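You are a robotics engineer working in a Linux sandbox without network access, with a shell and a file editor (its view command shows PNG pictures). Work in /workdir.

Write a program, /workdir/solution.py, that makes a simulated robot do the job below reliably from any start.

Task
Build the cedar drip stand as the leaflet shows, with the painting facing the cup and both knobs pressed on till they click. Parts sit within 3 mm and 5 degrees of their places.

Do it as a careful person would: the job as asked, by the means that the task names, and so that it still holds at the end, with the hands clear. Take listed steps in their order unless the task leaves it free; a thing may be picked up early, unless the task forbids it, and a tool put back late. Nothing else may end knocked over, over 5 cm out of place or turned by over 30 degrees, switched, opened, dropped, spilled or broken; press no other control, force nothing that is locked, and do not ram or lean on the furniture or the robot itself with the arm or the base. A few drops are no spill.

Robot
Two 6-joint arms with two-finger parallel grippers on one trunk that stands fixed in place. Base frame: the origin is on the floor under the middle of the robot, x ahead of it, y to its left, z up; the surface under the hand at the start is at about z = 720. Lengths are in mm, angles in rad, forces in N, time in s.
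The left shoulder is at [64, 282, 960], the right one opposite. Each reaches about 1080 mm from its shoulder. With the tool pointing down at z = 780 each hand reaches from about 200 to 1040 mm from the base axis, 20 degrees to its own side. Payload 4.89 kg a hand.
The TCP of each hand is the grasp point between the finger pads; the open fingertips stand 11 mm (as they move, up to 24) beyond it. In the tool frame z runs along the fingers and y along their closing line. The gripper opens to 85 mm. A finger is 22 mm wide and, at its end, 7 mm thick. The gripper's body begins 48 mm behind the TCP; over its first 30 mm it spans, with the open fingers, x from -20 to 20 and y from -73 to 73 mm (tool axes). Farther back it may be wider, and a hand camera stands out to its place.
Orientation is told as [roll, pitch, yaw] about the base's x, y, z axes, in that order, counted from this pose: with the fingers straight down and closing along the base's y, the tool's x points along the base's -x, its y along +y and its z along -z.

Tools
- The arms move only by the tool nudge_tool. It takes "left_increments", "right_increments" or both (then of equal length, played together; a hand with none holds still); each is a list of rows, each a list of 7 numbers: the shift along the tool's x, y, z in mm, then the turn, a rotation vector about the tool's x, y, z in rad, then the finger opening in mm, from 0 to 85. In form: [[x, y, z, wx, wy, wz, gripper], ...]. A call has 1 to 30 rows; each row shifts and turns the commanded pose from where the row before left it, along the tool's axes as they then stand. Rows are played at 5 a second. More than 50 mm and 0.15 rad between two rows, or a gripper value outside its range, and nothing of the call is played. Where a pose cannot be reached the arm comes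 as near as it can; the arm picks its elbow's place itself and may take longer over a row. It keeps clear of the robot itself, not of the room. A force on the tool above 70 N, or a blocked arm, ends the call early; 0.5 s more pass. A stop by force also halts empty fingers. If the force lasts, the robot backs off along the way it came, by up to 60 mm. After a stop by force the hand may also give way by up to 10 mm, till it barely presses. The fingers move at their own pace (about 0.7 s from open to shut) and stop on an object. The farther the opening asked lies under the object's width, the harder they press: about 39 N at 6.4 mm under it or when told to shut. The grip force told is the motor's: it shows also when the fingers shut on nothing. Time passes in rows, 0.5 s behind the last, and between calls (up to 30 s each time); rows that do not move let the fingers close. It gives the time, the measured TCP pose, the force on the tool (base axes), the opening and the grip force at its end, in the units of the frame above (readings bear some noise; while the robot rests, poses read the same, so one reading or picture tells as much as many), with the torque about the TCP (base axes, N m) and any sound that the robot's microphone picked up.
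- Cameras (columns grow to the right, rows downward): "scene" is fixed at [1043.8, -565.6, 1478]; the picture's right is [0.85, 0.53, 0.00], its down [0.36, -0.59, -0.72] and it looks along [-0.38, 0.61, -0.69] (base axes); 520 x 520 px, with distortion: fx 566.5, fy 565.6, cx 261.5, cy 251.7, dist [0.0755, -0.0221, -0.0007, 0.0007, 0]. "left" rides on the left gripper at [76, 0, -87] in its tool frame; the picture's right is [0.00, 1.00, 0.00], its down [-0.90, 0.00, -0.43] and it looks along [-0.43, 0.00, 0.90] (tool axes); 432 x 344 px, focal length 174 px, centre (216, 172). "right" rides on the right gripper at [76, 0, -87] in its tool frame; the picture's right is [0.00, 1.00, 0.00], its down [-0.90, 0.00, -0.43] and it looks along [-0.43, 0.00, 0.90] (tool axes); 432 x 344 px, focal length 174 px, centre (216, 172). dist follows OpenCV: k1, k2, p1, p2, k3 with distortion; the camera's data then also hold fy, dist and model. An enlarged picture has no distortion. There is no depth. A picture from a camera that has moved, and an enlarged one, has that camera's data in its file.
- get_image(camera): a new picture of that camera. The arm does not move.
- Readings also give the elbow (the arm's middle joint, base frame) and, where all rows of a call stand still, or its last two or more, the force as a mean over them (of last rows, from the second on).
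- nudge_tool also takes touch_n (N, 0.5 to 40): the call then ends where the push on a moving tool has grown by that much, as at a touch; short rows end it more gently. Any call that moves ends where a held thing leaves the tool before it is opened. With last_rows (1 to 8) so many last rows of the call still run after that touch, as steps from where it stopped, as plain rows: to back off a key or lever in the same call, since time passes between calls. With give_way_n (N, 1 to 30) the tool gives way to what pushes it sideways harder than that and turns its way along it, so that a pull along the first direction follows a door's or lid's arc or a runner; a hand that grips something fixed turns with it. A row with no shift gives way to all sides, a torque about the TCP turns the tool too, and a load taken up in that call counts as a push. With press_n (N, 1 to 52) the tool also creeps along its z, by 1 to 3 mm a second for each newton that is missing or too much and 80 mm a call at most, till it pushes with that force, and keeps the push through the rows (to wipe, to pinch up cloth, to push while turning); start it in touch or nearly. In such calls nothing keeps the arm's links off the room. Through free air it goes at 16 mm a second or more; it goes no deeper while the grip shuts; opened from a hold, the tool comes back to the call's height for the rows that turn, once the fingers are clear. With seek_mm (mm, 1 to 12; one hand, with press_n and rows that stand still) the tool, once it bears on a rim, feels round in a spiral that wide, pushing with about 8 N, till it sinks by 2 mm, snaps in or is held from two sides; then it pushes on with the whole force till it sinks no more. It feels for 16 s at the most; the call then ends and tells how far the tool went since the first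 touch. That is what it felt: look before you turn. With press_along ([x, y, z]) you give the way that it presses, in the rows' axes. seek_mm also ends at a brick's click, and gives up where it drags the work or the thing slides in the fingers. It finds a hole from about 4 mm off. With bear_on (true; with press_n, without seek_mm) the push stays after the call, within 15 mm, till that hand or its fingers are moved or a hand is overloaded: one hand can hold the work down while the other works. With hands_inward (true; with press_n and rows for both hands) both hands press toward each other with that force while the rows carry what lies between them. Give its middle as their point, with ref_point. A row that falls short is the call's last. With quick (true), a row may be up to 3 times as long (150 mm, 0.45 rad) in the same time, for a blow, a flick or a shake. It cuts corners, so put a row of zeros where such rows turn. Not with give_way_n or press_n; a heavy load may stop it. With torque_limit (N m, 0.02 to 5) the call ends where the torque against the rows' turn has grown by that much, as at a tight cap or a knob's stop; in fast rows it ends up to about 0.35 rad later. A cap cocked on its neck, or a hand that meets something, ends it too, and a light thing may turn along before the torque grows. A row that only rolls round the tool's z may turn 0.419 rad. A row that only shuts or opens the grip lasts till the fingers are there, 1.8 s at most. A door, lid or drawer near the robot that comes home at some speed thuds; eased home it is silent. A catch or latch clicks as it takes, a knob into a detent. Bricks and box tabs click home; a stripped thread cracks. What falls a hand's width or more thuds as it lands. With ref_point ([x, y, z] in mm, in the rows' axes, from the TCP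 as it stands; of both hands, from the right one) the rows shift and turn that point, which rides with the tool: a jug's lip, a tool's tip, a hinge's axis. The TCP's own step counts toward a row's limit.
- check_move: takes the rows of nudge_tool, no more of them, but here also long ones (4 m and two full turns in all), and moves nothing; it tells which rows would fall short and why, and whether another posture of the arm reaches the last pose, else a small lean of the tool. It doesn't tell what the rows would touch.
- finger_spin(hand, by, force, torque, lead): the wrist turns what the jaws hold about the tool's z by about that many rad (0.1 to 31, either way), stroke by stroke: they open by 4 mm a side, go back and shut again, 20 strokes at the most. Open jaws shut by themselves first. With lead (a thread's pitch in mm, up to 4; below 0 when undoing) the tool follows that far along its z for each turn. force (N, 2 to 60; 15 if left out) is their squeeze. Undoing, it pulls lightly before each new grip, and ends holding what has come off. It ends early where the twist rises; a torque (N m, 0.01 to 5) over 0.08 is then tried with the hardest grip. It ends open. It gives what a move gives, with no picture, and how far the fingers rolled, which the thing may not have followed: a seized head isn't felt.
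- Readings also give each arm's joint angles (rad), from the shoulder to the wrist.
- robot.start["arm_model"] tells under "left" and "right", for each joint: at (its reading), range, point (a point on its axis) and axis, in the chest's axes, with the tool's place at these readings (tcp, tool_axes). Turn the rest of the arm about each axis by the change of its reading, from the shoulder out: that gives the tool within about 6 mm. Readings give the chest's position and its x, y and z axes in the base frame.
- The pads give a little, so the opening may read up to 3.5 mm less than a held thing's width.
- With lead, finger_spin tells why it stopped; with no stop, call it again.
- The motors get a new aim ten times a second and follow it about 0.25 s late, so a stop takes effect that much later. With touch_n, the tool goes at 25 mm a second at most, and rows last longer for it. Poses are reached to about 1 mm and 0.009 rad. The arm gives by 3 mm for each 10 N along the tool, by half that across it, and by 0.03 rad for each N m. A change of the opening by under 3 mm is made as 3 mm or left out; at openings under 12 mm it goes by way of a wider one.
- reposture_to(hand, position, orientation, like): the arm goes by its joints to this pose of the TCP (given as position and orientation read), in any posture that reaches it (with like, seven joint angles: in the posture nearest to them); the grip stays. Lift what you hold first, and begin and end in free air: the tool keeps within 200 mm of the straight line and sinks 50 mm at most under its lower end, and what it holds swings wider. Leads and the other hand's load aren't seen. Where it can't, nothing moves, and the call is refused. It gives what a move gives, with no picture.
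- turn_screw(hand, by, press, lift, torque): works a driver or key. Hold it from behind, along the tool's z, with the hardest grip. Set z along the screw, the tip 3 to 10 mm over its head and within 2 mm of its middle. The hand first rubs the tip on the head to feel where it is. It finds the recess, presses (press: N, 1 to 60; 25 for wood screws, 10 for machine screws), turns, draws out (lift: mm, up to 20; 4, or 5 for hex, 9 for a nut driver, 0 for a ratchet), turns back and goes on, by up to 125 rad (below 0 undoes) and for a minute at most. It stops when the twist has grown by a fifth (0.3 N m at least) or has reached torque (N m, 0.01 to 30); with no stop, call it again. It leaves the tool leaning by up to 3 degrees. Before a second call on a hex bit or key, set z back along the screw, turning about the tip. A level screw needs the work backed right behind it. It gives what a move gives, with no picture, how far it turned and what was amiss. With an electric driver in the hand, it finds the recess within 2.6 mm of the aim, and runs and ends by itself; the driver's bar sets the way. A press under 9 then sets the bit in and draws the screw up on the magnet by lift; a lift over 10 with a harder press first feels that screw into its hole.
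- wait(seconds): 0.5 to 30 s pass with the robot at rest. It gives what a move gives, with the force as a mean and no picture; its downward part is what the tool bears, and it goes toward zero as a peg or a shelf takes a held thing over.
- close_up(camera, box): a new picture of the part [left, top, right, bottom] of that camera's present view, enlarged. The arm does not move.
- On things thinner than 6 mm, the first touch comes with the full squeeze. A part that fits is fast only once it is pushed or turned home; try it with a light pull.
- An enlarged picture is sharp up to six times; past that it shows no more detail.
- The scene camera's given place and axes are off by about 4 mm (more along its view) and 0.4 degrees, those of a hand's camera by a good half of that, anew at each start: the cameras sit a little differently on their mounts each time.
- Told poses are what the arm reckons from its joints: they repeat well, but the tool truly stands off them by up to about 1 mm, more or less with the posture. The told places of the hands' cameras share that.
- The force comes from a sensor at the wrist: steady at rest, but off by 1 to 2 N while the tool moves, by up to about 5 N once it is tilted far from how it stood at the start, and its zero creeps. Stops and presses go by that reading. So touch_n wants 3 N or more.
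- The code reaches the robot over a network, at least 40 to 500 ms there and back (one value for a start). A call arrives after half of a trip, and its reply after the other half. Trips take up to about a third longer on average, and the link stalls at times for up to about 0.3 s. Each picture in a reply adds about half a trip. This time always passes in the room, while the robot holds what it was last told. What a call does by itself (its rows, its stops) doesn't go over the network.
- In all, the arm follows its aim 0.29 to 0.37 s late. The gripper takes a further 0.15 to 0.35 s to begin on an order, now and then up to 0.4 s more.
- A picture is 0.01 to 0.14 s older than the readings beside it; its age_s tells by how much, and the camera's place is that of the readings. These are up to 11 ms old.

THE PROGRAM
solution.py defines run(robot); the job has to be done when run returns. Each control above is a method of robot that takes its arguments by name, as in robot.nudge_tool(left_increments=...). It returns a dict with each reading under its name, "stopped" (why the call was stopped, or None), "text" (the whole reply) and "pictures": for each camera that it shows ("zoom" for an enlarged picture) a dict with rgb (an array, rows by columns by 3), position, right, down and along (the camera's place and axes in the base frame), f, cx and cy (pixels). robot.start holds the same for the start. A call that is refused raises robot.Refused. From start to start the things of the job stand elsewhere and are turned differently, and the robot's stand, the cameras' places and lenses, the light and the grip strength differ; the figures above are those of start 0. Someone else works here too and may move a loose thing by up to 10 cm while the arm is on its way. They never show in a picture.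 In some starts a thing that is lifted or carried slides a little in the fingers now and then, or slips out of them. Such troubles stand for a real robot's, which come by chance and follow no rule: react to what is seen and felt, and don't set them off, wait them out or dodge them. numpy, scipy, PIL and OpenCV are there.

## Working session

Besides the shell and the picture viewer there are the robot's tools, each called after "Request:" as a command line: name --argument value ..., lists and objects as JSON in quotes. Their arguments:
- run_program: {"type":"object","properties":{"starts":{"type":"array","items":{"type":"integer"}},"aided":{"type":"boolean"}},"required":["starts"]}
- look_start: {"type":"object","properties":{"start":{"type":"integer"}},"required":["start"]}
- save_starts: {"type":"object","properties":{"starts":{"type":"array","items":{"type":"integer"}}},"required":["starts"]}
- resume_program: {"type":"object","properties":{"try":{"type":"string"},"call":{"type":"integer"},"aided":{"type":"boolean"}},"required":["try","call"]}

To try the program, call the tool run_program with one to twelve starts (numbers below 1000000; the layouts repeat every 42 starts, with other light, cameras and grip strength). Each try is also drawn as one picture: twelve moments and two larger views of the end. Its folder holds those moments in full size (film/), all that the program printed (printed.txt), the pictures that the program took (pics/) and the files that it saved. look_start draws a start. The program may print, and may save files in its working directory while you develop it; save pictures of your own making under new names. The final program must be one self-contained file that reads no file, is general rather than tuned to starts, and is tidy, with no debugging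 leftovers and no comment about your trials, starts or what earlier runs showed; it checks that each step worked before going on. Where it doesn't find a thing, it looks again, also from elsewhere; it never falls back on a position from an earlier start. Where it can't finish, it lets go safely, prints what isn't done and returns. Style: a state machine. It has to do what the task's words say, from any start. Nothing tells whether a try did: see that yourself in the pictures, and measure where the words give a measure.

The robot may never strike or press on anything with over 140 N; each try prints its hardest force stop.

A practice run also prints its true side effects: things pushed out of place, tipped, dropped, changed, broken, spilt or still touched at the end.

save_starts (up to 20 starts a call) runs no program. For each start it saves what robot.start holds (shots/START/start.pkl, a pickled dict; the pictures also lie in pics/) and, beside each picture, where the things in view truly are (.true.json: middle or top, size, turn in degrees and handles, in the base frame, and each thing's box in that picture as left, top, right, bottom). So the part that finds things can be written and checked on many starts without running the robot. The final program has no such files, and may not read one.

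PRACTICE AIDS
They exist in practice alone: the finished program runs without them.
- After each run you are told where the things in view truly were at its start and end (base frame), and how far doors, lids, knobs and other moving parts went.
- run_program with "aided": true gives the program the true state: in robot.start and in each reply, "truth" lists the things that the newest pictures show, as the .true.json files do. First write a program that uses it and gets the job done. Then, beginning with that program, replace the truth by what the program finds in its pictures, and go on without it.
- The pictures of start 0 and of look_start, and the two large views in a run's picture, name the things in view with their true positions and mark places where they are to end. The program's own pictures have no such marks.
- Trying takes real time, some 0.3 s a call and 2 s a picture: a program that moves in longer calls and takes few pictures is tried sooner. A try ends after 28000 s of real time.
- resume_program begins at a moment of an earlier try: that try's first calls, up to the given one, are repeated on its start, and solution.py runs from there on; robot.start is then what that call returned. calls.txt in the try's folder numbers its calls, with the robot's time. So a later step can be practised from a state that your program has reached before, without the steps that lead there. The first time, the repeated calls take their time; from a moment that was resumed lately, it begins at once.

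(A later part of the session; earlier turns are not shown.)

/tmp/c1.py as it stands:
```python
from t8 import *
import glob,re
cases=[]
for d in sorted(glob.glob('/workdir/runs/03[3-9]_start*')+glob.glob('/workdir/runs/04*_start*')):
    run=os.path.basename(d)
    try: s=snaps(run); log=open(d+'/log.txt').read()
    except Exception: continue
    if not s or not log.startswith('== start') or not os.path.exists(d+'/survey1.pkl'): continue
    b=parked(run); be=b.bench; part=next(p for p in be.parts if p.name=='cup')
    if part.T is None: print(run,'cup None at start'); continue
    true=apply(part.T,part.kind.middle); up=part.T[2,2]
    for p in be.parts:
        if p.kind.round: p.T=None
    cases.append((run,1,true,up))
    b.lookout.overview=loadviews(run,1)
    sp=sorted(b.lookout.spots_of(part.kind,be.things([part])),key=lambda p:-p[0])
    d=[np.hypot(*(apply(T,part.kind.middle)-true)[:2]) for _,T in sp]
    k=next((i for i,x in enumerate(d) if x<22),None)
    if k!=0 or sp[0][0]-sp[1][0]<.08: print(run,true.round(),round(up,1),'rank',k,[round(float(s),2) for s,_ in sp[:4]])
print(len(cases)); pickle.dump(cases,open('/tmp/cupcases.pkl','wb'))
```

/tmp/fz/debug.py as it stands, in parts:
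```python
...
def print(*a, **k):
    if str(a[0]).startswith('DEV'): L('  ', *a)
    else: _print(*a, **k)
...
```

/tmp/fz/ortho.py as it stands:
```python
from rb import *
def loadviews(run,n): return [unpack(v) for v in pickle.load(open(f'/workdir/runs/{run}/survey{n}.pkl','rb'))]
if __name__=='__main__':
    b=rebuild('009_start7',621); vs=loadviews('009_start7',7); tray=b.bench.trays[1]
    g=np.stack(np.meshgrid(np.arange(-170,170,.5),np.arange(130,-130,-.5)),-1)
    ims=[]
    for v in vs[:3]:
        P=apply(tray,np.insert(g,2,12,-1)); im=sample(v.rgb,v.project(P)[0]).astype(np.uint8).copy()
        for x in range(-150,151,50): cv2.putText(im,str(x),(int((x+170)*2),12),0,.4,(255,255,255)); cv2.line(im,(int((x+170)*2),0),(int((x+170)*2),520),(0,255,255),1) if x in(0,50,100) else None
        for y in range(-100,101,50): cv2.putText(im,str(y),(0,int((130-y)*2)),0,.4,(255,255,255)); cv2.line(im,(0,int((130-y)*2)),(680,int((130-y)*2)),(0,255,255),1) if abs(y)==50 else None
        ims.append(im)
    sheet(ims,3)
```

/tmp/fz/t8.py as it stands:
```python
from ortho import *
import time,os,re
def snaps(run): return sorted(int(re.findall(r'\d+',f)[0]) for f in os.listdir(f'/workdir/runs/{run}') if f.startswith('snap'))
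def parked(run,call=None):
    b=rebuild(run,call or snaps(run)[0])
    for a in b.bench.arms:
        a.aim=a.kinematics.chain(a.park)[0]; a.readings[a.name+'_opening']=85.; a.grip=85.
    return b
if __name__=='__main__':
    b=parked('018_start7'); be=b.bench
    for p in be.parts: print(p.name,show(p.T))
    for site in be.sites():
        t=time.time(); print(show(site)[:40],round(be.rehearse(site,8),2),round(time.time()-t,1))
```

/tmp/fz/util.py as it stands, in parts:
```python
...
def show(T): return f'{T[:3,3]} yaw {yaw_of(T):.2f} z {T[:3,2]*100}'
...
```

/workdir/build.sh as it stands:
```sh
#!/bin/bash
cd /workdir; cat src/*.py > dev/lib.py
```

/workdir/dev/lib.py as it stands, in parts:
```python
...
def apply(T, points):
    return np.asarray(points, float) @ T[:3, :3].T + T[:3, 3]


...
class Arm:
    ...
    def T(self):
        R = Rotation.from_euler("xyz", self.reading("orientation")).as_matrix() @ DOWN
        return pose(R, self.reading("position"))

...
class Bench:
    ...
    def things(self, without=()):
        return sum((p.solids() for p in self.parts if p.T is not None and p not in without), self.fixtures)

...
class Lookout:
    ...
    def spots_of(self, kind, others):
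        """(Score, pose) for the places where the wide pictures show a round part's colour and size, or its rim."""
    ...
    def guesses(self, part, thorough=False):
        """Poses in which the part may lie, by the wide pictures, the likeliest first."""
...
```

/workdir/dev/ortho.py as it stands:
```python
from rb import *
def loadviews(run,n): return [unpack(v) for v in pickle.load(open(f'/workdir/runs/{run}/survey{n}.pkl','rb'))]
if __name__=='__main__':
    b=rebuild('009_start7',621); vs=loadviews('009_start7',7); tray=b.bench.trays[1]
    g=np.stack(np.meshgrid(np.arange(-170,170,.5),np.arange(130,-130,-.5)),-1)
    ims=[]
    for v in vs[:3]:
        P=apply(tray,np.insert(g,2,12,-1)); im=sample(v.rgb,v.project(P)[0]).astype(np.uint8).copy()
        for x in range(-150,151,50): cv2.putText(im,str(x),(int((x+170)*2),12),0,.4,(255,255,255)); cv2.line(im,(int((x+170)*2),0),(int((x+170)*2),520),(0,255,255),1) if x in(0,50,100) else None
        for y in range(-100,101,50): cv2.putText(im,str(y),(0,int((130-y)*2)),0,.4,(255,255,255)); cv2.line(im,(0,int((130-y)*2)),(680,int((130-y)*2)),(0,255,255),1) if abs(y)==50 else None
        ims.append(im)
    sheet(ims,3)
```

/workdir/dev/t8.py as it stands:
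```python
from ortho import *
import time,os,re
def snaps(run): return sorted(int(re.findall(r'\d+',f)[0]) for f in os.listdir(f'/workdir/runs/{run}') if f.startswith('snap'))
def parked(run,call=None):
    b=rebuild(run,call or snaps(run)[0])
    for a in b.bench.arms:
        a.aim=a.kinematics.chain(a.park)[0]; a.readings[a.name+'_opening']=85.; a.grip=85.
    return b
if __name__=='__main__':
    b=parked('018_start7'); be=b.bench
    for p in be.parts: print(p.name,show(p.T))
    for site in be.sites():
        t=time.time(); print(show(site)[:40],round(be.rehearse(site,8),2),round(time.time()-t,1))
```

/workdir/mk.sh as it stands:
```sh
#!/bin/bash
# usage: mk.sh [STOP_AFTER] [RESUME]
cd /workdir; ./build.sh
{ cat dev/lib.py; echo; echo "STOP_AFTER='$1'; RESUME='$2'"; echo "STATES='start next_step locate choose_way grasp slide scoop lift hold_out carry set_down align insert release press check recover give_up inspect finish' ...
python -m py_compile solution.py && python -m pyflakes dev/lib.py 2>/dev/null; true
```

```bash
cd /workdir; cat src/60_bench.py
```

```text
# ---------------------------------------------------------------- planning

APPROACH, STANDOFF = 55.0, 35.0
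SHOULDER = np.eye(6)[1]


class Route:
    """The search for a free way of an arm, with its load, from one set of joints to another.

    An obstacle that the arm overlaps at either end counts as that much smaller; `overlap` is the worst at the goal.
    """

    ROW = vec(0.05, 0.05, 0.06, 0.11, 0.11, 0.12)

    def __init__(self, arm, start, end, obstacles, load):
        self.arm, self.start, self.end = arm, start, end
        opening = max(arm.opening, arm.grip)
        gaps = np.array([obstacles.gaps(arm.lining(q, opening, load)) for q in (start, end)])
        self.around, self.overlap = (opening, obstacles.grown(gaps.min(0, initial=0.0)), load), -gaps[1].min()
        self.ends = [(arm.kinematics.chain(q)[0][:3, 3], arm.room(q, *self.around)) for q in (start, end)]

    def clear(self, q, margin):
        """Whether the arm keeps the margin here; near a tight end of the way it needs less."""
        point = self.arm.kinematics.chain(q)[0][:3, 3]
        needed = min(margin, *(room - 1.5 + 0.15 * np.linalg.norm(point - end) for end, room in self.ends))
        return point[0] > 300 and self.arm.room(q, *self.around) > needed

    def leg(self, a, b, density=1):
        return np.linspace(a, b, density * (int((abs(b - a) / self.ROW).max()) + 1) + 1)[1:]

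    def free(self, a, b, margin):
        return all(self.clear(q, margin) for q in RANDOM.permutation(self.leg(a, b, 2)))

    def rows(self, stations):
        """The joints row by row, with a halt at each corner."""
        return [q for a, b in zip(stations, stations[1:]) for q in (*self.leg(a, b), b)][:-1]

    def first_free(self, ways, margins):
        for margin, vias in itertools.product(margins, ways):
            stations = [self.start, *vias, self.end]
            legs = zip(stations, stations[1:])
            if all(q is not None for q in vias) and all(self.free(a, b, margin) for a, b in legs):
                return self.rows(stations)
        return None

    def low(self):
        """Close over the table, if need be by a place where there is room to turn; or None."""
        kinematics, ways = self.arm.kinematics, [[]]
        first, last = (kinematics.chain(q)[0] for q in (self.start, self.end))
        for height, out, aside in itertools.product((0, 10, 25, 45), (0, 25, 50, 80, 120), (0, -30, 30)):
            middle = last[:3, 3] + (out, aside, height)
            turning = [pose(T[:3, :3], middle) for T in (first, last)]
            ways.append([kinematics.joints(T) for T in (raised(first, height), *turning, raised(last, height))])
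        return self.first_free(ways, (4.0,))

    def plain(self):
        """Straight there, or with the arm lifted on the way; None where neither is free."""
        lifts = [(a, b) for lift in (0.02, 0.06, 0.13, 0.23, 0.36, 0.5)
                 for a, b in ((lift, lift / 8), (lift / 8, lift), (lift, lift))]
        arches = [[self.start + a * SHOULDER, self.end + b * SHOULDER] for a, b in lifts]
        return self.first_free([[]] + arches, (30, 14))

    def winding(self, margin=10.0):
        """The shortest free way through stations that are strewn at random, or None."""
        kinematics, nodes = self.arm.kinematics, [self.start, self.end]
        for share, spread in zip(RANDOM.uniform(-0.5, 1.5, 300).clip(0, 1), RANDOM.uniform(0.3, 4.0, 300)):
            detour = spread * (RANDOM.normal(size=6) * self.ROW + 0.1 * SHOULDER)
            q = self.start + share * (self.end - self.start) + detour
            if kinematics.joints(kinematics.chain(q)[0]) is not None and self.clear(q, margin):
                nodes.append(q)
        lengths, known = np.linalg.norm((np.array(nodes)[:, None] - nodes) / self.ROW, axis=2) ** 1.15 + 4, set()
        for _ in range(500):
            before, way = csgraph.dijkstra(lengths, indices=1, return_predecessors=True)[1], [0]
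            while way[-1] != 1 and before[way[-1]] >= 0:
                way.append(before[way[-1]])
            for a, b in sorted(set(zip(way, way[1:])) - known):
                if not self.free(nodes[a], nodes[b], margin):
                    lengths[a, b] = lengths[b, a] = 0
                    break
                known.add((a, b))
            else:
                return self.rows([nodes[i] for i in way]) or None
        return None

    def roundabout(self):
        """By way of the arm's parking place, or None."""
        park = self.arm.park
        legs = [Route(self.arm, *ends, *self.around[1:]) for ends in ((self.start, park), (park, self.end))]
        out, back = (leg.overlap < 1 and (leg.plain() or leg.winding()) for leg in legs)
        return [*out, park, *back] if out and back else None


class Plan:
    """Which arm takes a part, by which grasp, and the pose in which it sets the part down.

    `mating` tells that the goal is in the stand, `final` that the part stays there,
    `aloft` that the part is not set down but held out there to the other hand.
    """

    def __init__(self, arm, grasp, goal, cost, mating, final=True, aloft=False):
        self.arm, self.grasp, self.goal, self.cost = arm, grasp, goal, cost
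        self.mating, self.final, self.aloft = mating, final, aloft


def cheapest(plans):
    return min(filter(None, plans), key=lambda plan: plan.cost, default=None)


class Bench:
    """What stands on the table, and how the arms can get about among it.

    `giver` is the arm that holds a part out to the other one, if any does;
    `blocked` holds the places at which something unseen kept a part from being set down.
    """

    def __init__(self, arms):
        self.arms, self.giver, self.blocked = arms, None, []
        self.parts = leaflet_steps()
        self.base = self.parts[0]
        self.fixtures, self.bounds = Solids(), Solids.box((150, 1500), (-1200, 1200), (TABLE - 100, TABLE))
        self.middle, self.table, self.trays, self.bare_wood, self.site = None, None, [], None, None

    def furnish(self, trays, wood):
        """Put in the table as far as `wood` shows it, the trays, and their rails, slot and holder, and the leaflet."""
        right, left = self.trays = sorted(trays, key=lambda T: T[1, 3])
        self.middle = raised(blend(right, left, 0.5), -TRAY_HEIGHT)
        x, y, _ = apply(inv(self.middle), np.insert(CELLS, 2, TABLE, 1)).T
        edge = -510 - 60 * np.mean(wood.ravel()[(abs(x) < 150) & (abs(y + 540) < 30)] > 0.5)
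        self.table = Solids.box((-365, 415), (edge, 560), (-40, 0), self.middle)
        self.fixtures = (TRAY.solids.placed(right) + TRAY.solids.placed(left)
                         + Solids.box((-47, -37), (-107, 7), (0, 8), right)
                         + Solids.box((62, 72), (-107, 7), (0, 8), right)
                         + Solids.box((-101, -19), (61, 79), (0, 10), right)
                         + Solids.box((10, 130), (-60, -52), (0, 12), left)
                         + Solids.box((10, 130), (52, 60), (0, 12), left)
                         + Solids.box((-136, -44), (-111, -19), (0, HOLDER_HEIGHT), left)
                         + LEAFLET.solids.placed(self.middle @ at(-155, 0, 0)))
        self.bounds += Solids.box((-400, 700), (560, 1200), (0, 200), self.middle)
        self.bounds += Solids.box((-100, 700), (620, 1200), (0, 390), self.middle)

    @property
    def stand_pose(self):
        return self.base.T if self.base.done else self.site

    def other(self, arm):
        return self.arms[1 - self.arms.index(arm)]

    def things(self, without=()):
        return sum((p.solids() for p in self.parts if p.T is not None and p not in without), self.fixtures)

    def obstacles(self, arm, without=(), parked=False, ground=None, graze=0.0):
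        """All that the arm has to keep clear of; things on the table may be grazed by so much."""
        other = self.other(arm)
        theirs = other.solids_at(other.park, FULL_OPEN) if parked else other.solids()
        if other is self.giver and not parked:
            return self.beside(other, other.joints, other.opening + 16, without)
        return (ground or self.bounds) + self.things(without).grown(-graze) + theirs.grown(25.0)

    def beside(self, giver, q, opening, without):
        """The obstacles for an arm that works close to the other one, which is at these joints."""
        links = giver.kinematics.link_solids(q).grown(10.0)
        return self.bounds + self.things(without) + giver.solids_at(q, opening).grown(3.0) + links

    def subject(self, part):
        return Subject(part.kind.shape, part.T, self.things([part]))

    def stand(self, without=None):
        """The cedar pieces that are built in so far, as one subject in the base's frame."""
        shape = Shape("cedar", 4.0)
        pieces = [p for p in self.parts if p.done and p.kind.colour == "cedar" and p is not without]
        for part in pieces:
            shape.join(part.kind.shape, part.seat)
        return Subject(shape, self.base.T, self.things(pieces))

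    def move_stand(self, T):
        for part in self.parts:
            if part.done:
                part.T = T @ part.seat

    def twins(self, part):
        return [p for p in self.parts if p.kind is part.kind and p is not part and not p.done]

    def seats(self, part):
        if part is self.base:
            return [self.site]
        return [self.stand_pose @ part.seat @ at(0, 0, 0, spin) for spin in part.kind.spins]

    def possible(self, part, T, slack):
        """Whether the part can be at T: in a place that is made for it, or not sunk into what stands firm."""
        homes = [self.trays[tray] @ store for tray, store in part.kind.stores]
        homes += [self.base.T @ p.seat for p in self.parts if p.kind is part.kind and self.base.done]
        firm = self.bounds + self.things([p for p in self.parts if p is part or not p.done])
        sunk = firm.distances(apply(T, part.kind.balls[:, :3])).min(0) < -slack
        return sunk.mean() < 0.25 or any(gap(T, home)[0] < 15 for home in homes)

    def nearly_seated(self, part):
        """Whether the part has come to lie in its seat, as far as a first look can tell."""
        distance, degrees = min((gap(part.T, seat) for seat in self.seats(part)), key=sum)
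        return distance < 7 and degrees < 12 and self.base.done

    def lift(self, part, T):
        """How far a part has to go straight up from T; more where it sticks in the stand."""
        seats = [self.base.T @ p.seat for p in self.parts[1:] if p.kind is part.kind and self.base.done]
        inside = [S[2, 3] - T[2, 3] + part.kind.entry + 25 for S in seats if np.hypot(*(S - T)[:2, 3]) < 15]
        return max([part.kind.lift] + inside)

    def taking(self, part, arm, grasp, T, obstacles, lift):
        """The cost of coming up to the part at T, shutting the fingers on it and lifting it."""
        G = T @ grasp.start
        cost = arm.ease([G, backed(G, APPROACH / 2), backed(G, APPROACH)], grasp.opening, obstacles)
        if cost == np.inf or part.kind.shape.solids.room(moved_balls(grasp.T, arm.balls_at(grasp.width)[1])) < -3.2:
            return np.inf
        return max(cost, arm.ease([G, raised(G, lift / 2), raised(G, lift)], grasp.width, obstacles))

    def picks(self, part, T, graze=0.0):
        """The (arm, grasp, cost) by which the part can be taken from T, the better grasps first."""
        arms = [(arm, self.obstacles(arm, [part], not self.giver, graze=graze))
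                for arm in self.arms if arm is not self.giver]
        lift = 0.0 if self.giver else self.lift(part, T)
        for grasp, (arm, around) in itertools.product(part.kind.grasps, arms):
            cost = self.taking(part, arm, grasp, T, around, lift)
            if cost < np.inf:
                yield arm, grasp, grasp.cost + cost

    def placing(self, arm, grasp, P, height, obstacles):
        """The cost of coming down to the tool pose P from this height, letting go and backing off."""
        cost = arm.ease([P, backed(P, APPROACH / 2), backed(P, APPROACH)], grasp.opening, obstacles)
        if cost < np.inf:
            way_down = [raised(P, h) for h in np.linspace(height, 0, 2 + int(height / 30))]
            cost = max(cost, arm.ease(way_down, grasp.width, obstacles))
        return cost + max(P[2, 2] + 0.6, 0)

    def plan(self, part, picks, goals, mating, enough=0.3):
        """The cheapest way found to bring the part to one of the goals, or None.

        The base has to stay level close over the table, so a leaning hand only shifts it.
        """
        height = part.kind.entry + STANDOFF if mating else part.kind.lift
        obstacles = {arm: self.obstacles(arm, [part], parked=True) for arm in self.arms}
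        best, known = Plan(None, None, None, np.inf, mating), {}
        for arm, grasp, cost in picks:
            if grasp.cost + enough > best.cost:
                break
            for goal in goals:
                if part is self.base and grasp.cost and abs(wrap(yaw_of(goal) - yaw_of(part.T))) > 10:
                    continue
                P = goal @ grasp.T
                key = arm, (np.round(P * (50, 50, 50, 1)) + 0.0).tobytes()
                if key not in known:
                    known[key] = self.placing(arm, grasp, P, height, obstacles[arm])
                if cost + known[key] < best.cost:
                    best = Plan(arm, grasp, goal, cost + known[key], mating)
        return best if best.arm else None

    def direct(self, part, T, enough=0.3):
        """A plan that takes the part from T straight to its seat."""
        return self.plan(part, self.picks(part, T), self.seats(part), part is not self.base, enough)

    def direct_or_twin(self, part, enough=0.3):
        """A direct plan, if need be after the part has changed roles with one of its kind."""
        def swap(twin):
            if part.kind.round:
                part.seat, twin.seat = twin.seat, part.seat
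            else:
                part.T, twin.T = twin.T, part.T

        plan = self.direct(part, part.T, enough)
        for twin in self.twins(part):
            if not plan and twin.T is not None and not self.giver:
                swap(twin)
                plan = self.direct(part, part.T, enough)
                if not plan:
                    swap(twin)
        return plan

    def small_parts(self):
        return [part for part in self.parts if part.kind.round and part.T is not None and not part.done]

    def stand_space(self):
        return Solids.box((-85, 85), (-70, 70), (-20, 200), self.stand_pose)

    @contextlib.contextmanager
    def imagining(self):
        """What is noted about the parts within this block is forgotten after it."""
        saved = [(part.T, part.done) for part in self.parts]
        try:
            yield
        finally:
            for part, (T, done) in zip(self.parts, saved):
                part.T, part.done = T, done

    @contextlib.contextmanager
    def at_turn_of(self, part):
        """Within this block the parts that come before this one's kind count as built in."""
        with self.imagining():
            for earlier in itertools.takewhile(lambda other: other.kind is not part.kind, self.parts):
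                earlier.T, earlier.done = self.stand_pose @ earlier.seat, True
            yield

    def cut_off(self, part):
        """Whether the stand, as it will be at this part's turn, would make it much harder to take."""
        now = min((cost for _, _, cost in self.picks(part, part.T)), default=np.inf)
        with self.at_turn_of(part):
            return not any(cost < now + 2.5 for _, _, cost in self.picks(part, part.T))

    def in_the_way(self):
        """A small part that has to be put aside before the stand is begun: on its site, or cut off by it."""
        for part in [] if self.base.done else self.small_parts():
            if self.stand_space().distances(apply(part.T, part.kind.middle[None])).min() < 70:
                return part
            if not part.grasped and self.cut_off(part) and self.indirect(part):
                return part
        return None

    def hindrance(self, part):
        """A small part without which this one could be built in."""
        for other in self.small_parts():
            if other is not part and gap(other.T, part.T)[0] < 250:
                T, other.T = other.T, None
                plan = self.direct(part, part.T, 0.6) or self.indirect(part)
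                other.T = T
                if plan:
                    return other
        return None

    def free_spots(self, part):
        """Bare places on the table and the trays, away from the stand, the roomiest first."""
        flat = GRID[::6, ::6].reshape(-1, 2)
        level = np.where(self.bare_wood[::6, ::6].ravel() > 0.8, TABLE, np.nan)
        for tray in self.trays:
            edge = (abs(apply(inv(tray), np.insert(flat, 2, 0, 1))[:, :2]) - (155, 120)).max(1)
            level = np.where(edge < -45, TABLE + TRAY_HEIGHT, np.where(edge < 45, np.nan, level))
        spots = np.column_stack([flat, level])[np.isfinite(level)]
        away = (self.things([part]) + self.bounds + self.stand_space().grown(30)).distances(spots + EZ * 45)
        away = np.where(abs(away - 45) < 0.5, np.inf, away).min(0)
        reach = np.min([np.hypot(*(spots - arm.kinematics.foot)[:, :2].T) for arm in self.arms], 0)
        inland = (self.table.halves - abs(self.table.local(spots)[0]) - (90, 130, 0))[:, :2].min(1)
        way, chosen = np.hypot(*(spots - part.T[:3, 3])[:, :2].T), []
        worth = np.minimum(away, 130) + 0.6 * np.minimum(inland, 130) - 0.3 * abs(reach - 620) - 0.1 * way
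        for i in np.argsort(-worth):
            apart = all(np.linalg.norm(spots[i] - spot) > 80 for spot in chosen + self.blocked)
            if away[i] > 50 and inland[i] > 0 and apart:
                chosen.append(spots[i])
        return chosen[:14]

    def stops(self, part, on_table=True):
        """Where the part can be set down to be taken anew, as (alike poses, mating)."""
        kind, around = part.kind, self.things([part])

        def roomy(poses):
            return (T for T in poses if around.room(moved_balls(raised(T, 3), kind.balls)) > 2)

        if part is self.base:
            for T in roomy(pose(about(EZ, yaw_of(part.T)), self.site[:3, 3] + EX * out) for out in (30, 50, 10)):
                yield [T], False
        elif kind is KINDS["post"]:
            for twin in self.twins(part):
                yield self.seats(twin), True
        spots = self.free_spots(part) if on_table and kind is not KINDS["panel"] else []
        for spot, rest in itertools.product(spots, kind.rests):
            centred = shifted(rest, -apply(rest, kind.middle) * (1, 1, 0))
            poses = [at(*spot, yaw) @ centred for yaw in range(0, 360, 15)]
            if kind.round and tilt_of(rest) < 1:
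                yield poses, False
            else:
                for T in roomy(poses[::2]):
                    yield [T @ at(0, 0, 0, spin) for spin in kind.spins], False

    def stopover(self, part, picks, on_table=True, last=True):
        """The first leg of a way by which the part is set down and taken anew, or None.

        If it is to be the `last` stop, the part has to get from there straight to its seat.
        """
        giver, self.giver, found = self.giver, None, []
        for goals, mating in self.stops(part, on_table) if picks else []:
            first = self.plan(part, picks, goals, mating, 0.6)
            with self.at_turn_of(part):
                second = first and (self.direct(part, part.kind.levelled(first.goal), 0.6) if last else first)
            if second:
                first.cost, first.final = first.cost + second.cost + (0.0 if part.kind.round else 1.0), False
                found.append(first)
                if first.cost < min(cost for _, _, cost in picks) + 4.5 or len(found) == 12:
                    break
        self.giver = giver
        return cheapest(found)

    def offers(self, part, arm, grasp):
        """Poses in which the arm can hold the part out, each with the obstacles for the other arm."""
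        around, load = self.obstacles(arm, [part], parked=True), moved_balls(inv(grasp.T), part.kind.balls)
        for tilt, azimuth, roll in itertools.product((55, 72, 35), (60, 85, 35), range(0, 360, 30)):
            R = frame(*slanted(180 + arm.kinematics.side * azimuth, tilt)) @ about(EZ, roll) @ grasp.T[:3, :3].T
            T = pose(R, apply(self.middle, (170, 0, 220)) - R @ part.kind.middle)
            P = T @ grasp.T
            if arm.ease([P, backed(P, APPROACH)], grasp.opening, around, load) < 0.3:
                yield T, self.beside(arm, arm.kinematics.joints(P), grasp.width + 16, [part])

    def handover(self, part, picks, finals, twice):
        """The first leg of a way by which the part goes to the other hand, or there and back, or None.

        `finals` holds for each arm the grasps with which it can build the part in.
        """
        rounds = 3 if twice else 16
        for arm, grasp, cost in sorted(picks, key=lambda pick: pick[2] + RANDOM.random()):
            taker, hand = self.other(arm), arm.hand(grasp.width + 16).placed(grasp.T)
            untried = finals[taker] if not twice else RANDOM.permutation(part.kind.grasps)[:120] if finals[arm] else []
            untried = [g for g in untried if hand.room(moved_balls(g.T, np.vstack(taker.balls_at(g.opening)))) > 8]
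            rounds -= bool(untried)
            for T, around in self.offers(part, arm, grasp) if untried and rounds >= 0 else []:
                for onward in [g for g in untried if self.taking(part, taker, g, T, around, 0.0) < 0.45]:
                    if not twice or self.handover(part, [(taker, onward, 0.0)], finals, False):
                        return Plan(arm, grasp, T, cost, False, final=False, aloft=True)
                    untried.remove(onward)
        return None

    def indirect(self, part, picks=None):
        """The first leg of a way by which the part comes into a grasp that it can be built in with, or None."""
        picks, seats = picks or list(self.picks(part, part.T)), self.seats(part)
        if part.kind.round or part is self.base:
            return self.stopover(part, picks)
        finals = {arm: [g for g in part.kind.grasps if picks and self.plan(part, [(arm, g, 0.0)], seats, True)]
                  for arm in self.arms}
        return (self.stopover(part, picks, on_table=False) or self.handover(part, picks, finals, False)
                or self.stopover(part, picks) or self.handover(part, picks, finals, True))

    def makeshift(self, part):
        """A plan that at least takes the part to a better place, the hand brushing past things if need be; or None."""
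        for graze in (0.0, 3.0, 6.0, 10.0):
            picks = list(self.picks(part, part.T, graze))
            plan = picks and (self.plan(part, picks, self.seats(part), part is not self.base)
                              or (graze and self.indirect(part, picks)) or self.stopover(part, picks, last=False))
            if plan:
                return plan
        return None

    def sites(self):
        """Poses for the base between the trays, its front away from the right arm, the handiest first."""
        toward = self.middle[:3, 3] - self.arms[1].kinematics.foot
        handy = np.degrees(np.arctan2(toward[1], toward[0])) + 188 - yaw_of(self.middle)
        for swing, space in sorted(itertools.product(range(-40, 41, 8), (16, 44)), key=lambda o: abs(o[0]) + o[1] / 2):
            yaw = handy + swing
            depth = 85 * abs(np.cos(rad(yaw))) + 70 * abs(np.sin(rad(yaw)))
            yield self.middle @ at(depth + space - 155, 0, BASE_HEIGHT, yaw)

    def rehearse(self, site, limit):
        """The cost of building the stand at this site, as far as it stays under the limit."""
        lining = moved_balls(site, self.base.kind.balls)
        total = sum(1.0 for part in self.small_parts() if part.solids().room(lining) < 55)
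        with self.imagining():
            self.base.T, self.base.done = site, True
            for part in self.parts[1:]:
                if part.T is not None and part.kind is not KINDS["knob"] and total < limit:
                    plan = self.direct_or_twin(part, 0.6) or self.stopover(part, list(self.picks(part, part.T)), False)
                    total += plan.cost if plan else 3.0 if part.kind.round else 6.0
                part.T, part.done = site @ part.seat, True
        return total

    def choose_site(self):
        """Settle where the stand is built, and which post goes first and into which mortise."""
        first, second = (part for part in self.parts if part.kind is KINDS["post"])
        options = itertools.product(self.sites(), itertools.permutations((first.seat, second.seat)),
                                    itertools.permutations((first.T, second.T)))
        best, chosen = np.inf, None
        for option in options:
            site, (first.seat, second.seat), (first.T, second.T) = option
            cost = self.rehearse(site, best)
            if cost < best:
                best, chosen = cost - 0.2, option
        self.site, (first.seat, second.seat), (first.T, second.T) = chosen

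    def travel(self, arm, ends, load=NO_LOAD, low=False, keep_off=Solids()):
        """Bring an arm to the first of these sets of joints that has a free way; tells whether one has."""
        obstacles = self.obstacles(arm) + keep_off
        routes = [Route(arm, arm.joints, q, obstacles, load) for q in ends if q is not None]
        searches = [Route.low] * low + [Route.plain, Route.winding, Route.roundabout]
        found = (search(route) for search in searches for route in routes if route.overlap < 12)
        joints = next(filter(None, found), None)
        if joints is not None and abs(joints[-1] - arm.joints).max() > 0.004:
            stopped = arm.play([arm.kinematics.chain(q)[0] for q in joints], step=49.0, angle=0.145)["stopped"]
            if stopped:
                raise Setback(f"the {arm.name} arm was stopped on its way: {stopped}")
        return joints is not None

    def go(self, arm, T, opening=None, *how):
        """Travel to a pose; the fingers are first set to the opening, where there is room for that."""
        if opening is not None and arm.room(arm.joints, opening, self.obstacles(arm)) < 5:
            self.park(arm)
        if opening is not None:
            arm.set_fingers(opening)
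        if not self.travel(arm, [arm.kinematics.joints(T, 0.0)], *how):
            raise Setback(f"the {arm.name} arm finds no free way")
        if gap(arm.T, T)[0] > 8 and (arm.play([T], step=20.0)["stopped"] or gap(arm.T, T)[0] > 8):
            raise Setback(f"the {arm.name} arm falls short of its aim")

    def park(self, arm):
        """Take the arm out of the way, and the other one first if that is free and hinders it."""
        other = self.other(arm)
        if not self.travel(arm, [arm.park]):
            if other.grips or not self.travel(other, [other.park]) or not self.travel(arm, [arm.park]):
                raise Setback(f"the {arm.name} arm finds no free way")
```

```bash
cd /workdir; ./build.sh; cat > /tmp/r6.py <<'E'
from t8 import *
run='041_start104'
print(snaps(run))
b=parked(run,342); be=b.bench; lo=b.lookout
for p in be.parts: print(p.name,p.done,None if p.T is None else show(p.T))
part=next(p for p in be.parts if p.name=='cup'); part.T=None; part.grasped=1
for n in range(5,13):
    try: lo.overview=loadviews(run,n)
    except Exception as e: print(n,e); continue
    print(n,[(round(float(s),2),apply(T,part.kind.middle).round().tolist()) for s,T in sorted(lo.spots_of(part.kind,be.things([part])),key=lambda p:-p[0])[:4]])
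    print('   ',[T[:3,3].round().tolist() for T in lo.guesses(part,True)])
E
cd dev; PYTHONPATH=.:$PYTHONPATH python /tmp/r6.py
```

```text
[37, 68, 98, 122, 150, 186, 235, 281, 312, 342, 378, 415, 451, 488, 523, 560]
base True [782.17 -66.3  740.  ] yaw -146.17 z [  0.   0. 100.]
first post True [ 741.8  -117.43  740.  ] yaw 33.83 z [  0.   0. 100.]
second post True [844.8  -48.39 740.  ] yaw -146.17 z [  0.   0. 100.]
panel True [792.55 -83.51 739.96] yaw -146.45 z [  0.27   0.25 100.  ]
cup False None
top board False [855.07 178.91 739.95] yaw 90.06 z [  0.15  -0.03 100.  ]
first knob False [ 809.53 -263.63  739.37] yaw 114.52 z [90.68 41.36  8.11]
second knob False [ 980.56 -286.81  730.62] yaw 13.34 z [ 22.93 -96.72  10.96]
sock False [695.15 114.15 820.3 ] yaw -179.77 z [-1.26  2.4  99.96]
5 [(0.57, [824.0, 304.0, 750.0]), (0.36, [576.0, 136.0, 750.0]), (0.32, [572.0, -268.0, 750.0]), (0.29, [828.0, 320.0, 750.0])]
    [[824.0, 304.0, 721.0], [576.0, 136.0, 721.0], [572.0, -268.0, 721.0], [769.0, -46.0, 740.0]]
6 [(0.44, [816.0, 196.0, 782.0]), (0.4, [584.0, 128.0, 750.0]), (0.27, [1004.0, -560.0, 750.0]), (0.24, [816.0, 192.0, 782.0])]
    [[816.0, 196.0, 753.0], [584.0, 128.0, 721.0], [769.0, -46.0, 740.0], [1004.0, -560.0, 721.0]]
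7 [(0.39, [816.0, 196.0, 782.0]), (0.37, [580.0, 132.0, 750.0]), (0.34, [580.0, -264.0, 750.0]), (0.33, [876.0, 180.0, 750.0])]
    [[816.0, 196.0, 753.0], [580.0, 132.0, 721.0], [580.0, -264.0, 721.0], [876.0, 180.0, 721.0]]
8 [(0.39, [816.0, 196.0, 782.0]), (0.36, [584.0, 128.0, 750.0]), (0.26, [472.0, 152.0, 750.0]), (0.22, [876.0, 176.0, 750.0])]
    [[816.0, 196.0, 753.0], [584.0, 128.0, 721.0], [769.0, -46.0, 740.0], [472.0, 152.0, 721.0]]
9 [(0.42, [584.0, 132.0, 750.0]), (0.31, [572.0, -264.0, 750.0]), (0.31, [812.0, 196.0, 782.0]), (0.24, [508.0, -536.0, 750.0])]
    [[584.0, 132.0, 721.0], [572.0, -264.0, 721.0], [812.0, 196.0, 753.0], [769.0, -46.0, 740.0]]
10 [(0.37, [816.0, 196.0, 782.0]), (0.34, [580.0, 128.0, 750.0]), (0.23, [480.0, 152.0, 750.0]), (0.23, [572.0, -272.0, 750.0])]
    [[816.0, 196.0, 753.0], [580.0, 128.0, 721.0], [769.0, -46.0, 740.0], [480.0, 152.0, 721.0]]
11 [(0.38, [816.0, 196.0, 782.0]), (0.37, [580.0, -264.0, 750.0]), (0.36, [580.0, 132.0, 750.0]), (0.35, [876.0, 180.0, 750.0])]
    [[816.0, 196.0, 753.0], [580.0, -264.0, 721.0], [580.0, 132.0, 721.0], [876.0, 180.0, 721.0]]
12 [(0.39, [584.0, 132.0, 750.0]), (0.34, [832.0, 200.0, 782.0]), (0.26, [476.0, 152.0, 750.0]), (0.26, [816.0, -72.0, 750.0])]
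    [[584.0, 132.0, 721.0], [832.0, 200.0, 753.0], [769.0, -46.0, 740.0], [476.0, 152.0, 721.0]]
```

```bash
cd /workdir/dev; time PYTHONPATH=.:$PYTHONPATH python /tmp/c1.py; cd ..; ./mk.sh "" /workdir/runs/041_start104/snap342.pkl; grep -n "==\|setback" runs/041_start104/log.txt | sed -n 45,80p | cut -c1-150
```

```text
034_start20 [812. 356. 750.] 1.0 rank 0 [0.52, 0.5, 0.28, 0.25]
034_start21 [776. 300. 750.] 1.0 rank 0 [0.52, 0.44, 0.28, 0.27]
034_start22 [472. 144. 750.] 1.0 rank 1 [0.49, 0.38, 0.36, 0.3]
034_start23 [568.  56. 750.] 1.0 rank 1 [0.68, 0.29, 0.29, 0.24]
038_start39 cup None at start
038_start76 [ 646. -121.  732.] 0.0 rank 1 [0.57, 0.45, 0.36, 0.24]
038_start78 [553.  78. 746.] -0.8 rank 1 [0.5, 0.29, 0.28, 0.24]
039_start91 [784. 317. 754.] 1.0 rank 0 [0.43, 0.38, 0.26, 0.25]
040_start101 [620. 315. 749.] 1.0 rank 0 [0.43, 0.38, 0.24, 0.24]
040_start95 [539. 467. 749.] 1.0 rank 0 [0.47, 0.4, 0.27, 0.21]
040_start96 cup None at start
040_start99 [666. 421. 757.] 1.0 rank 0 [0.33, 0.26, 0.21, 0.19]
041_start116 cup None at start
60
250:== grasp [second post] call 191 cpu 193
256:== lift [second post] call 196 cpu 194
260:== carry [second post] call 198 cpu 195
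262:== hold_out [second post] call 199 cpu 195
270:== grasp [second post] call 203 cpu 204
277:== lift [second post] call 209 cpu 205
283:== carry [second post] call 213 cpu 205
285:== align [second post] call 214 cpu 205
304:== insert [second post] call 226 cpu 217
309:== release [second post] call 229 cpu 218
312:== check [second post] call 231 cpu 218
319:== next_step [second post] call 235 cpu 219
320:== locate [panel] call 235 cpu 219
327:== choose_way [panel] call 240 cpu 222
329:== grasp [panel] call 240 cpu 222
335:== lift [panel] call 245 cpu 223
339:== carry [panel] call 247 cpu 223
341:== align [panel] call 248 cpu 223
363:== insert [panel] call 259 cpu 232
382:== release [panel] call 273 cpu 232
385:== check [panel] call 275 cpu 232
395:== next_step [panel] call 281 cpu 235
396:== locate [cup] call 281 cpu 235
403:== choose_way [cup] call 287 cpu 240
405:== grasp [cup] call 287 cpu 240
411:== lift [cup] call 292 cpu 241
415:== carry [cup] call 294 cpu 241
418:== recover [cup] call 295 cpu 241
433:== next_step [cup] call 312 cpu 248
434:== locate [cup] call 312 cpu 248
440:== choose_way [cup] call 317 cpu 255
442:== grasp [cup] call 317 cpu 255
448:== lift [cup] call 322 cpu 256
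452:== carry [cup] call 324 cpu 256
455:== recover [cup] call 325 cpu 256
470:== next_step [cup] call 342 cpu 264
real	3m56.837s
user	2m59.648s
sys	0m25.704s
```

Request:
resume_program --try "041_start104" --call 342

```text
start 104: the program ran to its end; ended at 1583 s after 224 calls; force stops 0; side effects: none; picture: runs/042_start104/film.png
truly, at the start (base frame, mm): cedar stand base middle [777.0, -66.0, 732.0], turned 124.0 degrees; grooved post middle [795.0, -392.0, 756.0], turned 90.0 degrees; grooved post middle [795.0, -329.0, 756.0], turned 90.0 degrees; painted panel middle [725.0, -240.0, 788.0], turned 180.0 degrees; little blue cup middle [814.0, 358.0, 749.0], turned 147.0 degrees; cedar top board middle [855.0, 180.0, 747.0], turned 90.0 degrees; new coffee sock middle [695.0, 141.0, 786.0], turned 180.0 degrees; dark knob middle [824.0, -257.0, 740.0], turned -154.0 degrees; dark knob middle [984.0, -302.0, 732.0], turned -151.0 degrees; sock board middle [785.0, 180.0, 769.0], turned 90.0 degrees; post board middle [785.0, -310.0, 735.0], turned 90.0 degrees; white collecting cup middle [485.0, -545.0, 745.0], turned 90.0 degrees; drip stand leaflet middle [534.0, -65.0, 853.0], turned 90.0 degrees
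truly, at the end (base frame, mm): cedar stand base middle [783.0, -65.0, 732.0], turned -146.0 degrees; grooved post middle [743.0, -117.0, 825.0], turned 34.0 degrees; grooved post middle [845.0, -47.0, 825.0], turned -146.0 degrees; painted panel middle [794.0, -82.0, 800.0], turned -146.0 degrees; little blue cup middle [770.0, -46.0, 769.0], turned -12.0 degrees; cedar top board middle [783.0, -66.0, 907.0], turned -146.0 degrees; new coffee sock middle [756.0, -23.0, 882.0], turned -146.0 degrees; dark knob middle [845.0, -47.0, 930.0], turned -64.0 degrees; dark knob middle [743.0, -117.0, 930.0], turned 56.0 degrees
truly, parts that move: corn mill crank turns from 0 (shut) to 360 (open) degrees: -0 at the start, -0 to -0 on the way, -0 at the end; mailer tuck flap turns from 90 (shut) to 0 (open) degrees: -0 at the start, -0 to -0 on the way, -0 at the end
the drip stand is built
```

View /workdir/runs/042_start104/film.png

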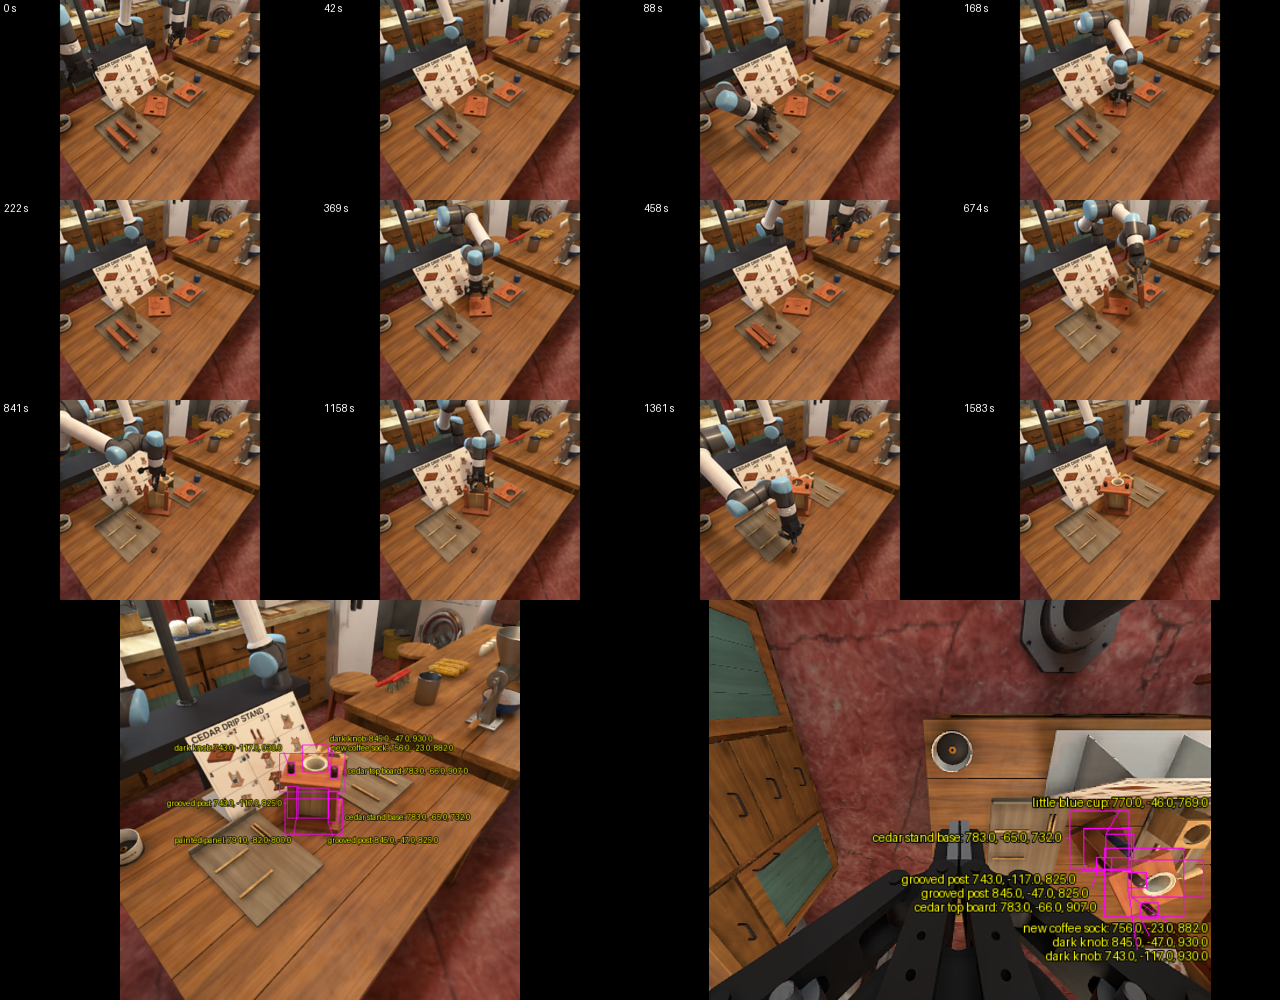

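```bash
cd /workdir; cat runs/042_start104/printed.txt | tail -5; grep "==" runs/042_start104/log.txt | head -30 | cut -c1-100; python dev/names.py; wc dev/lib.py; ls runs | tail -3
```

```text
the drip stand is built
== next_step [] call 344 cpu 1
== locate [cup] call 344 cpu 1
== choose_way [cup] call 369 cpu 28
== grasp [cup] call 369 cpu 28
== lift [cup] call 374 cpu 29
== carry [cup] call 376 cpu 29
== align [cup] call 377 cpu 29
== insert [cup] call 384 cpu 34
== release [cup] call 386 cpu 34
== check [cup] call 388 cpu 34
== next_step [cup] call 390 cpu 34
== locate [top board] call 390 cpu 34
== choose_way [top board] call 394 cpu 36
== grasp [top board] call 394 cpu 36
== lift [top board] call 400 cpu 36
== carry [top board] call 402 cpu 36
== align [top board] call 404 cpu 36
== carry [top board] call 410 cpu 40
== align [top board] call 411 cpu 40
== insert [top board] call 422 cpu 45
== release [top board] call 430 cpu 45
== check [top board] call 432 cpu 45
== next_step [top board] call 434 cpu 46
== locate [first knob] call 434 cpu 46
== choose_way [first knob] call 440 cpu 50
== grasp [first knob] call 440 cpu 50
== lift [first knob] call 445 cpu 50
== carry [first knob] call 447 cpu 50
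== align [first knob] call 449 cpu 51
== insert [first knob] call 458 cpu 54
undefined set()
unused []
self attrs undefined {'HIGH', 'sort', 'append', 'ROW', 'LOW', 'STEP'}
unused consts []
long []
  2867  17646 143854 dev/lib.py
041_start116
041_start117
042_start104
```

```bash
cd /workdir; cp -r src bak/src_042; ./build.sh; cp dev/lib.py solution.py; cp solution.py bak/final_042.py; python -m py_compile solution.py && echo ok; grep -n -i -E "open\(|pickle|truth|debug|trial|start [0-9]|run [0-9]|TODO|imwrite|\.save|np\.load|os\.|sys\." solution.py | head; sed -n 1,45p solution.py; grep -n "print(" solution.py; grep -n "#" solution.py | grep -v -- "-------" | head -20
```

```text
ok
"""Builds the cedar drip stand: base, posts, panel, cup, top board, knobs, sock.

Every part is found by fitting its shape to the edges in the pictures. Grasps and
paths are picked with a model of the arms and of what stands on the table. A state
machine takes the leaflet's steps in order and checks each one before the next.
Poses are 4x4 matrices in the robot's base frame; lengths are in mm.
"""
import contextlib
import itertools

import cv2
import numpy as np
from scipy import ndimage
from scipy.sparse import csgraph
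from scipy.spatial.transform import Rotation

EX, EY, EZ = np.eye(3)
DOWN = np.diag([-1.0, 1.0, -1.0])
HANDS = ("left", "right")
RANDOM = np.random.default_rng(0)
rad = np.radians


class Setback(Exception):
    """A step did not go as it should; the state machine decides what follows."""


# ---------------------------------------------------------------- poses

def vec(*values):
    return np.array(values, float)


def unit(v):
    return v / np.maximum(np.linalg.norm(v, axis=-1, keepdims=True), 1e-9)


def turn(rotvec):
    return cv2.Rodrigues(np.asarray(rotvec, float))[0]


def turn_of(R):
    return Rotation.from_matrix(R).as_rotvec()


2293:                print(f"setback with the {self.part.name if self.part else 'bench'}: {trouble}")
2809:        print("the drip stand is built")
2862:        print("not done:", ", ".join(part.name for part in self.bench.parts if not part.done) or "the last look")
2297:    # ---- helpers
2473:    # ---- states
```

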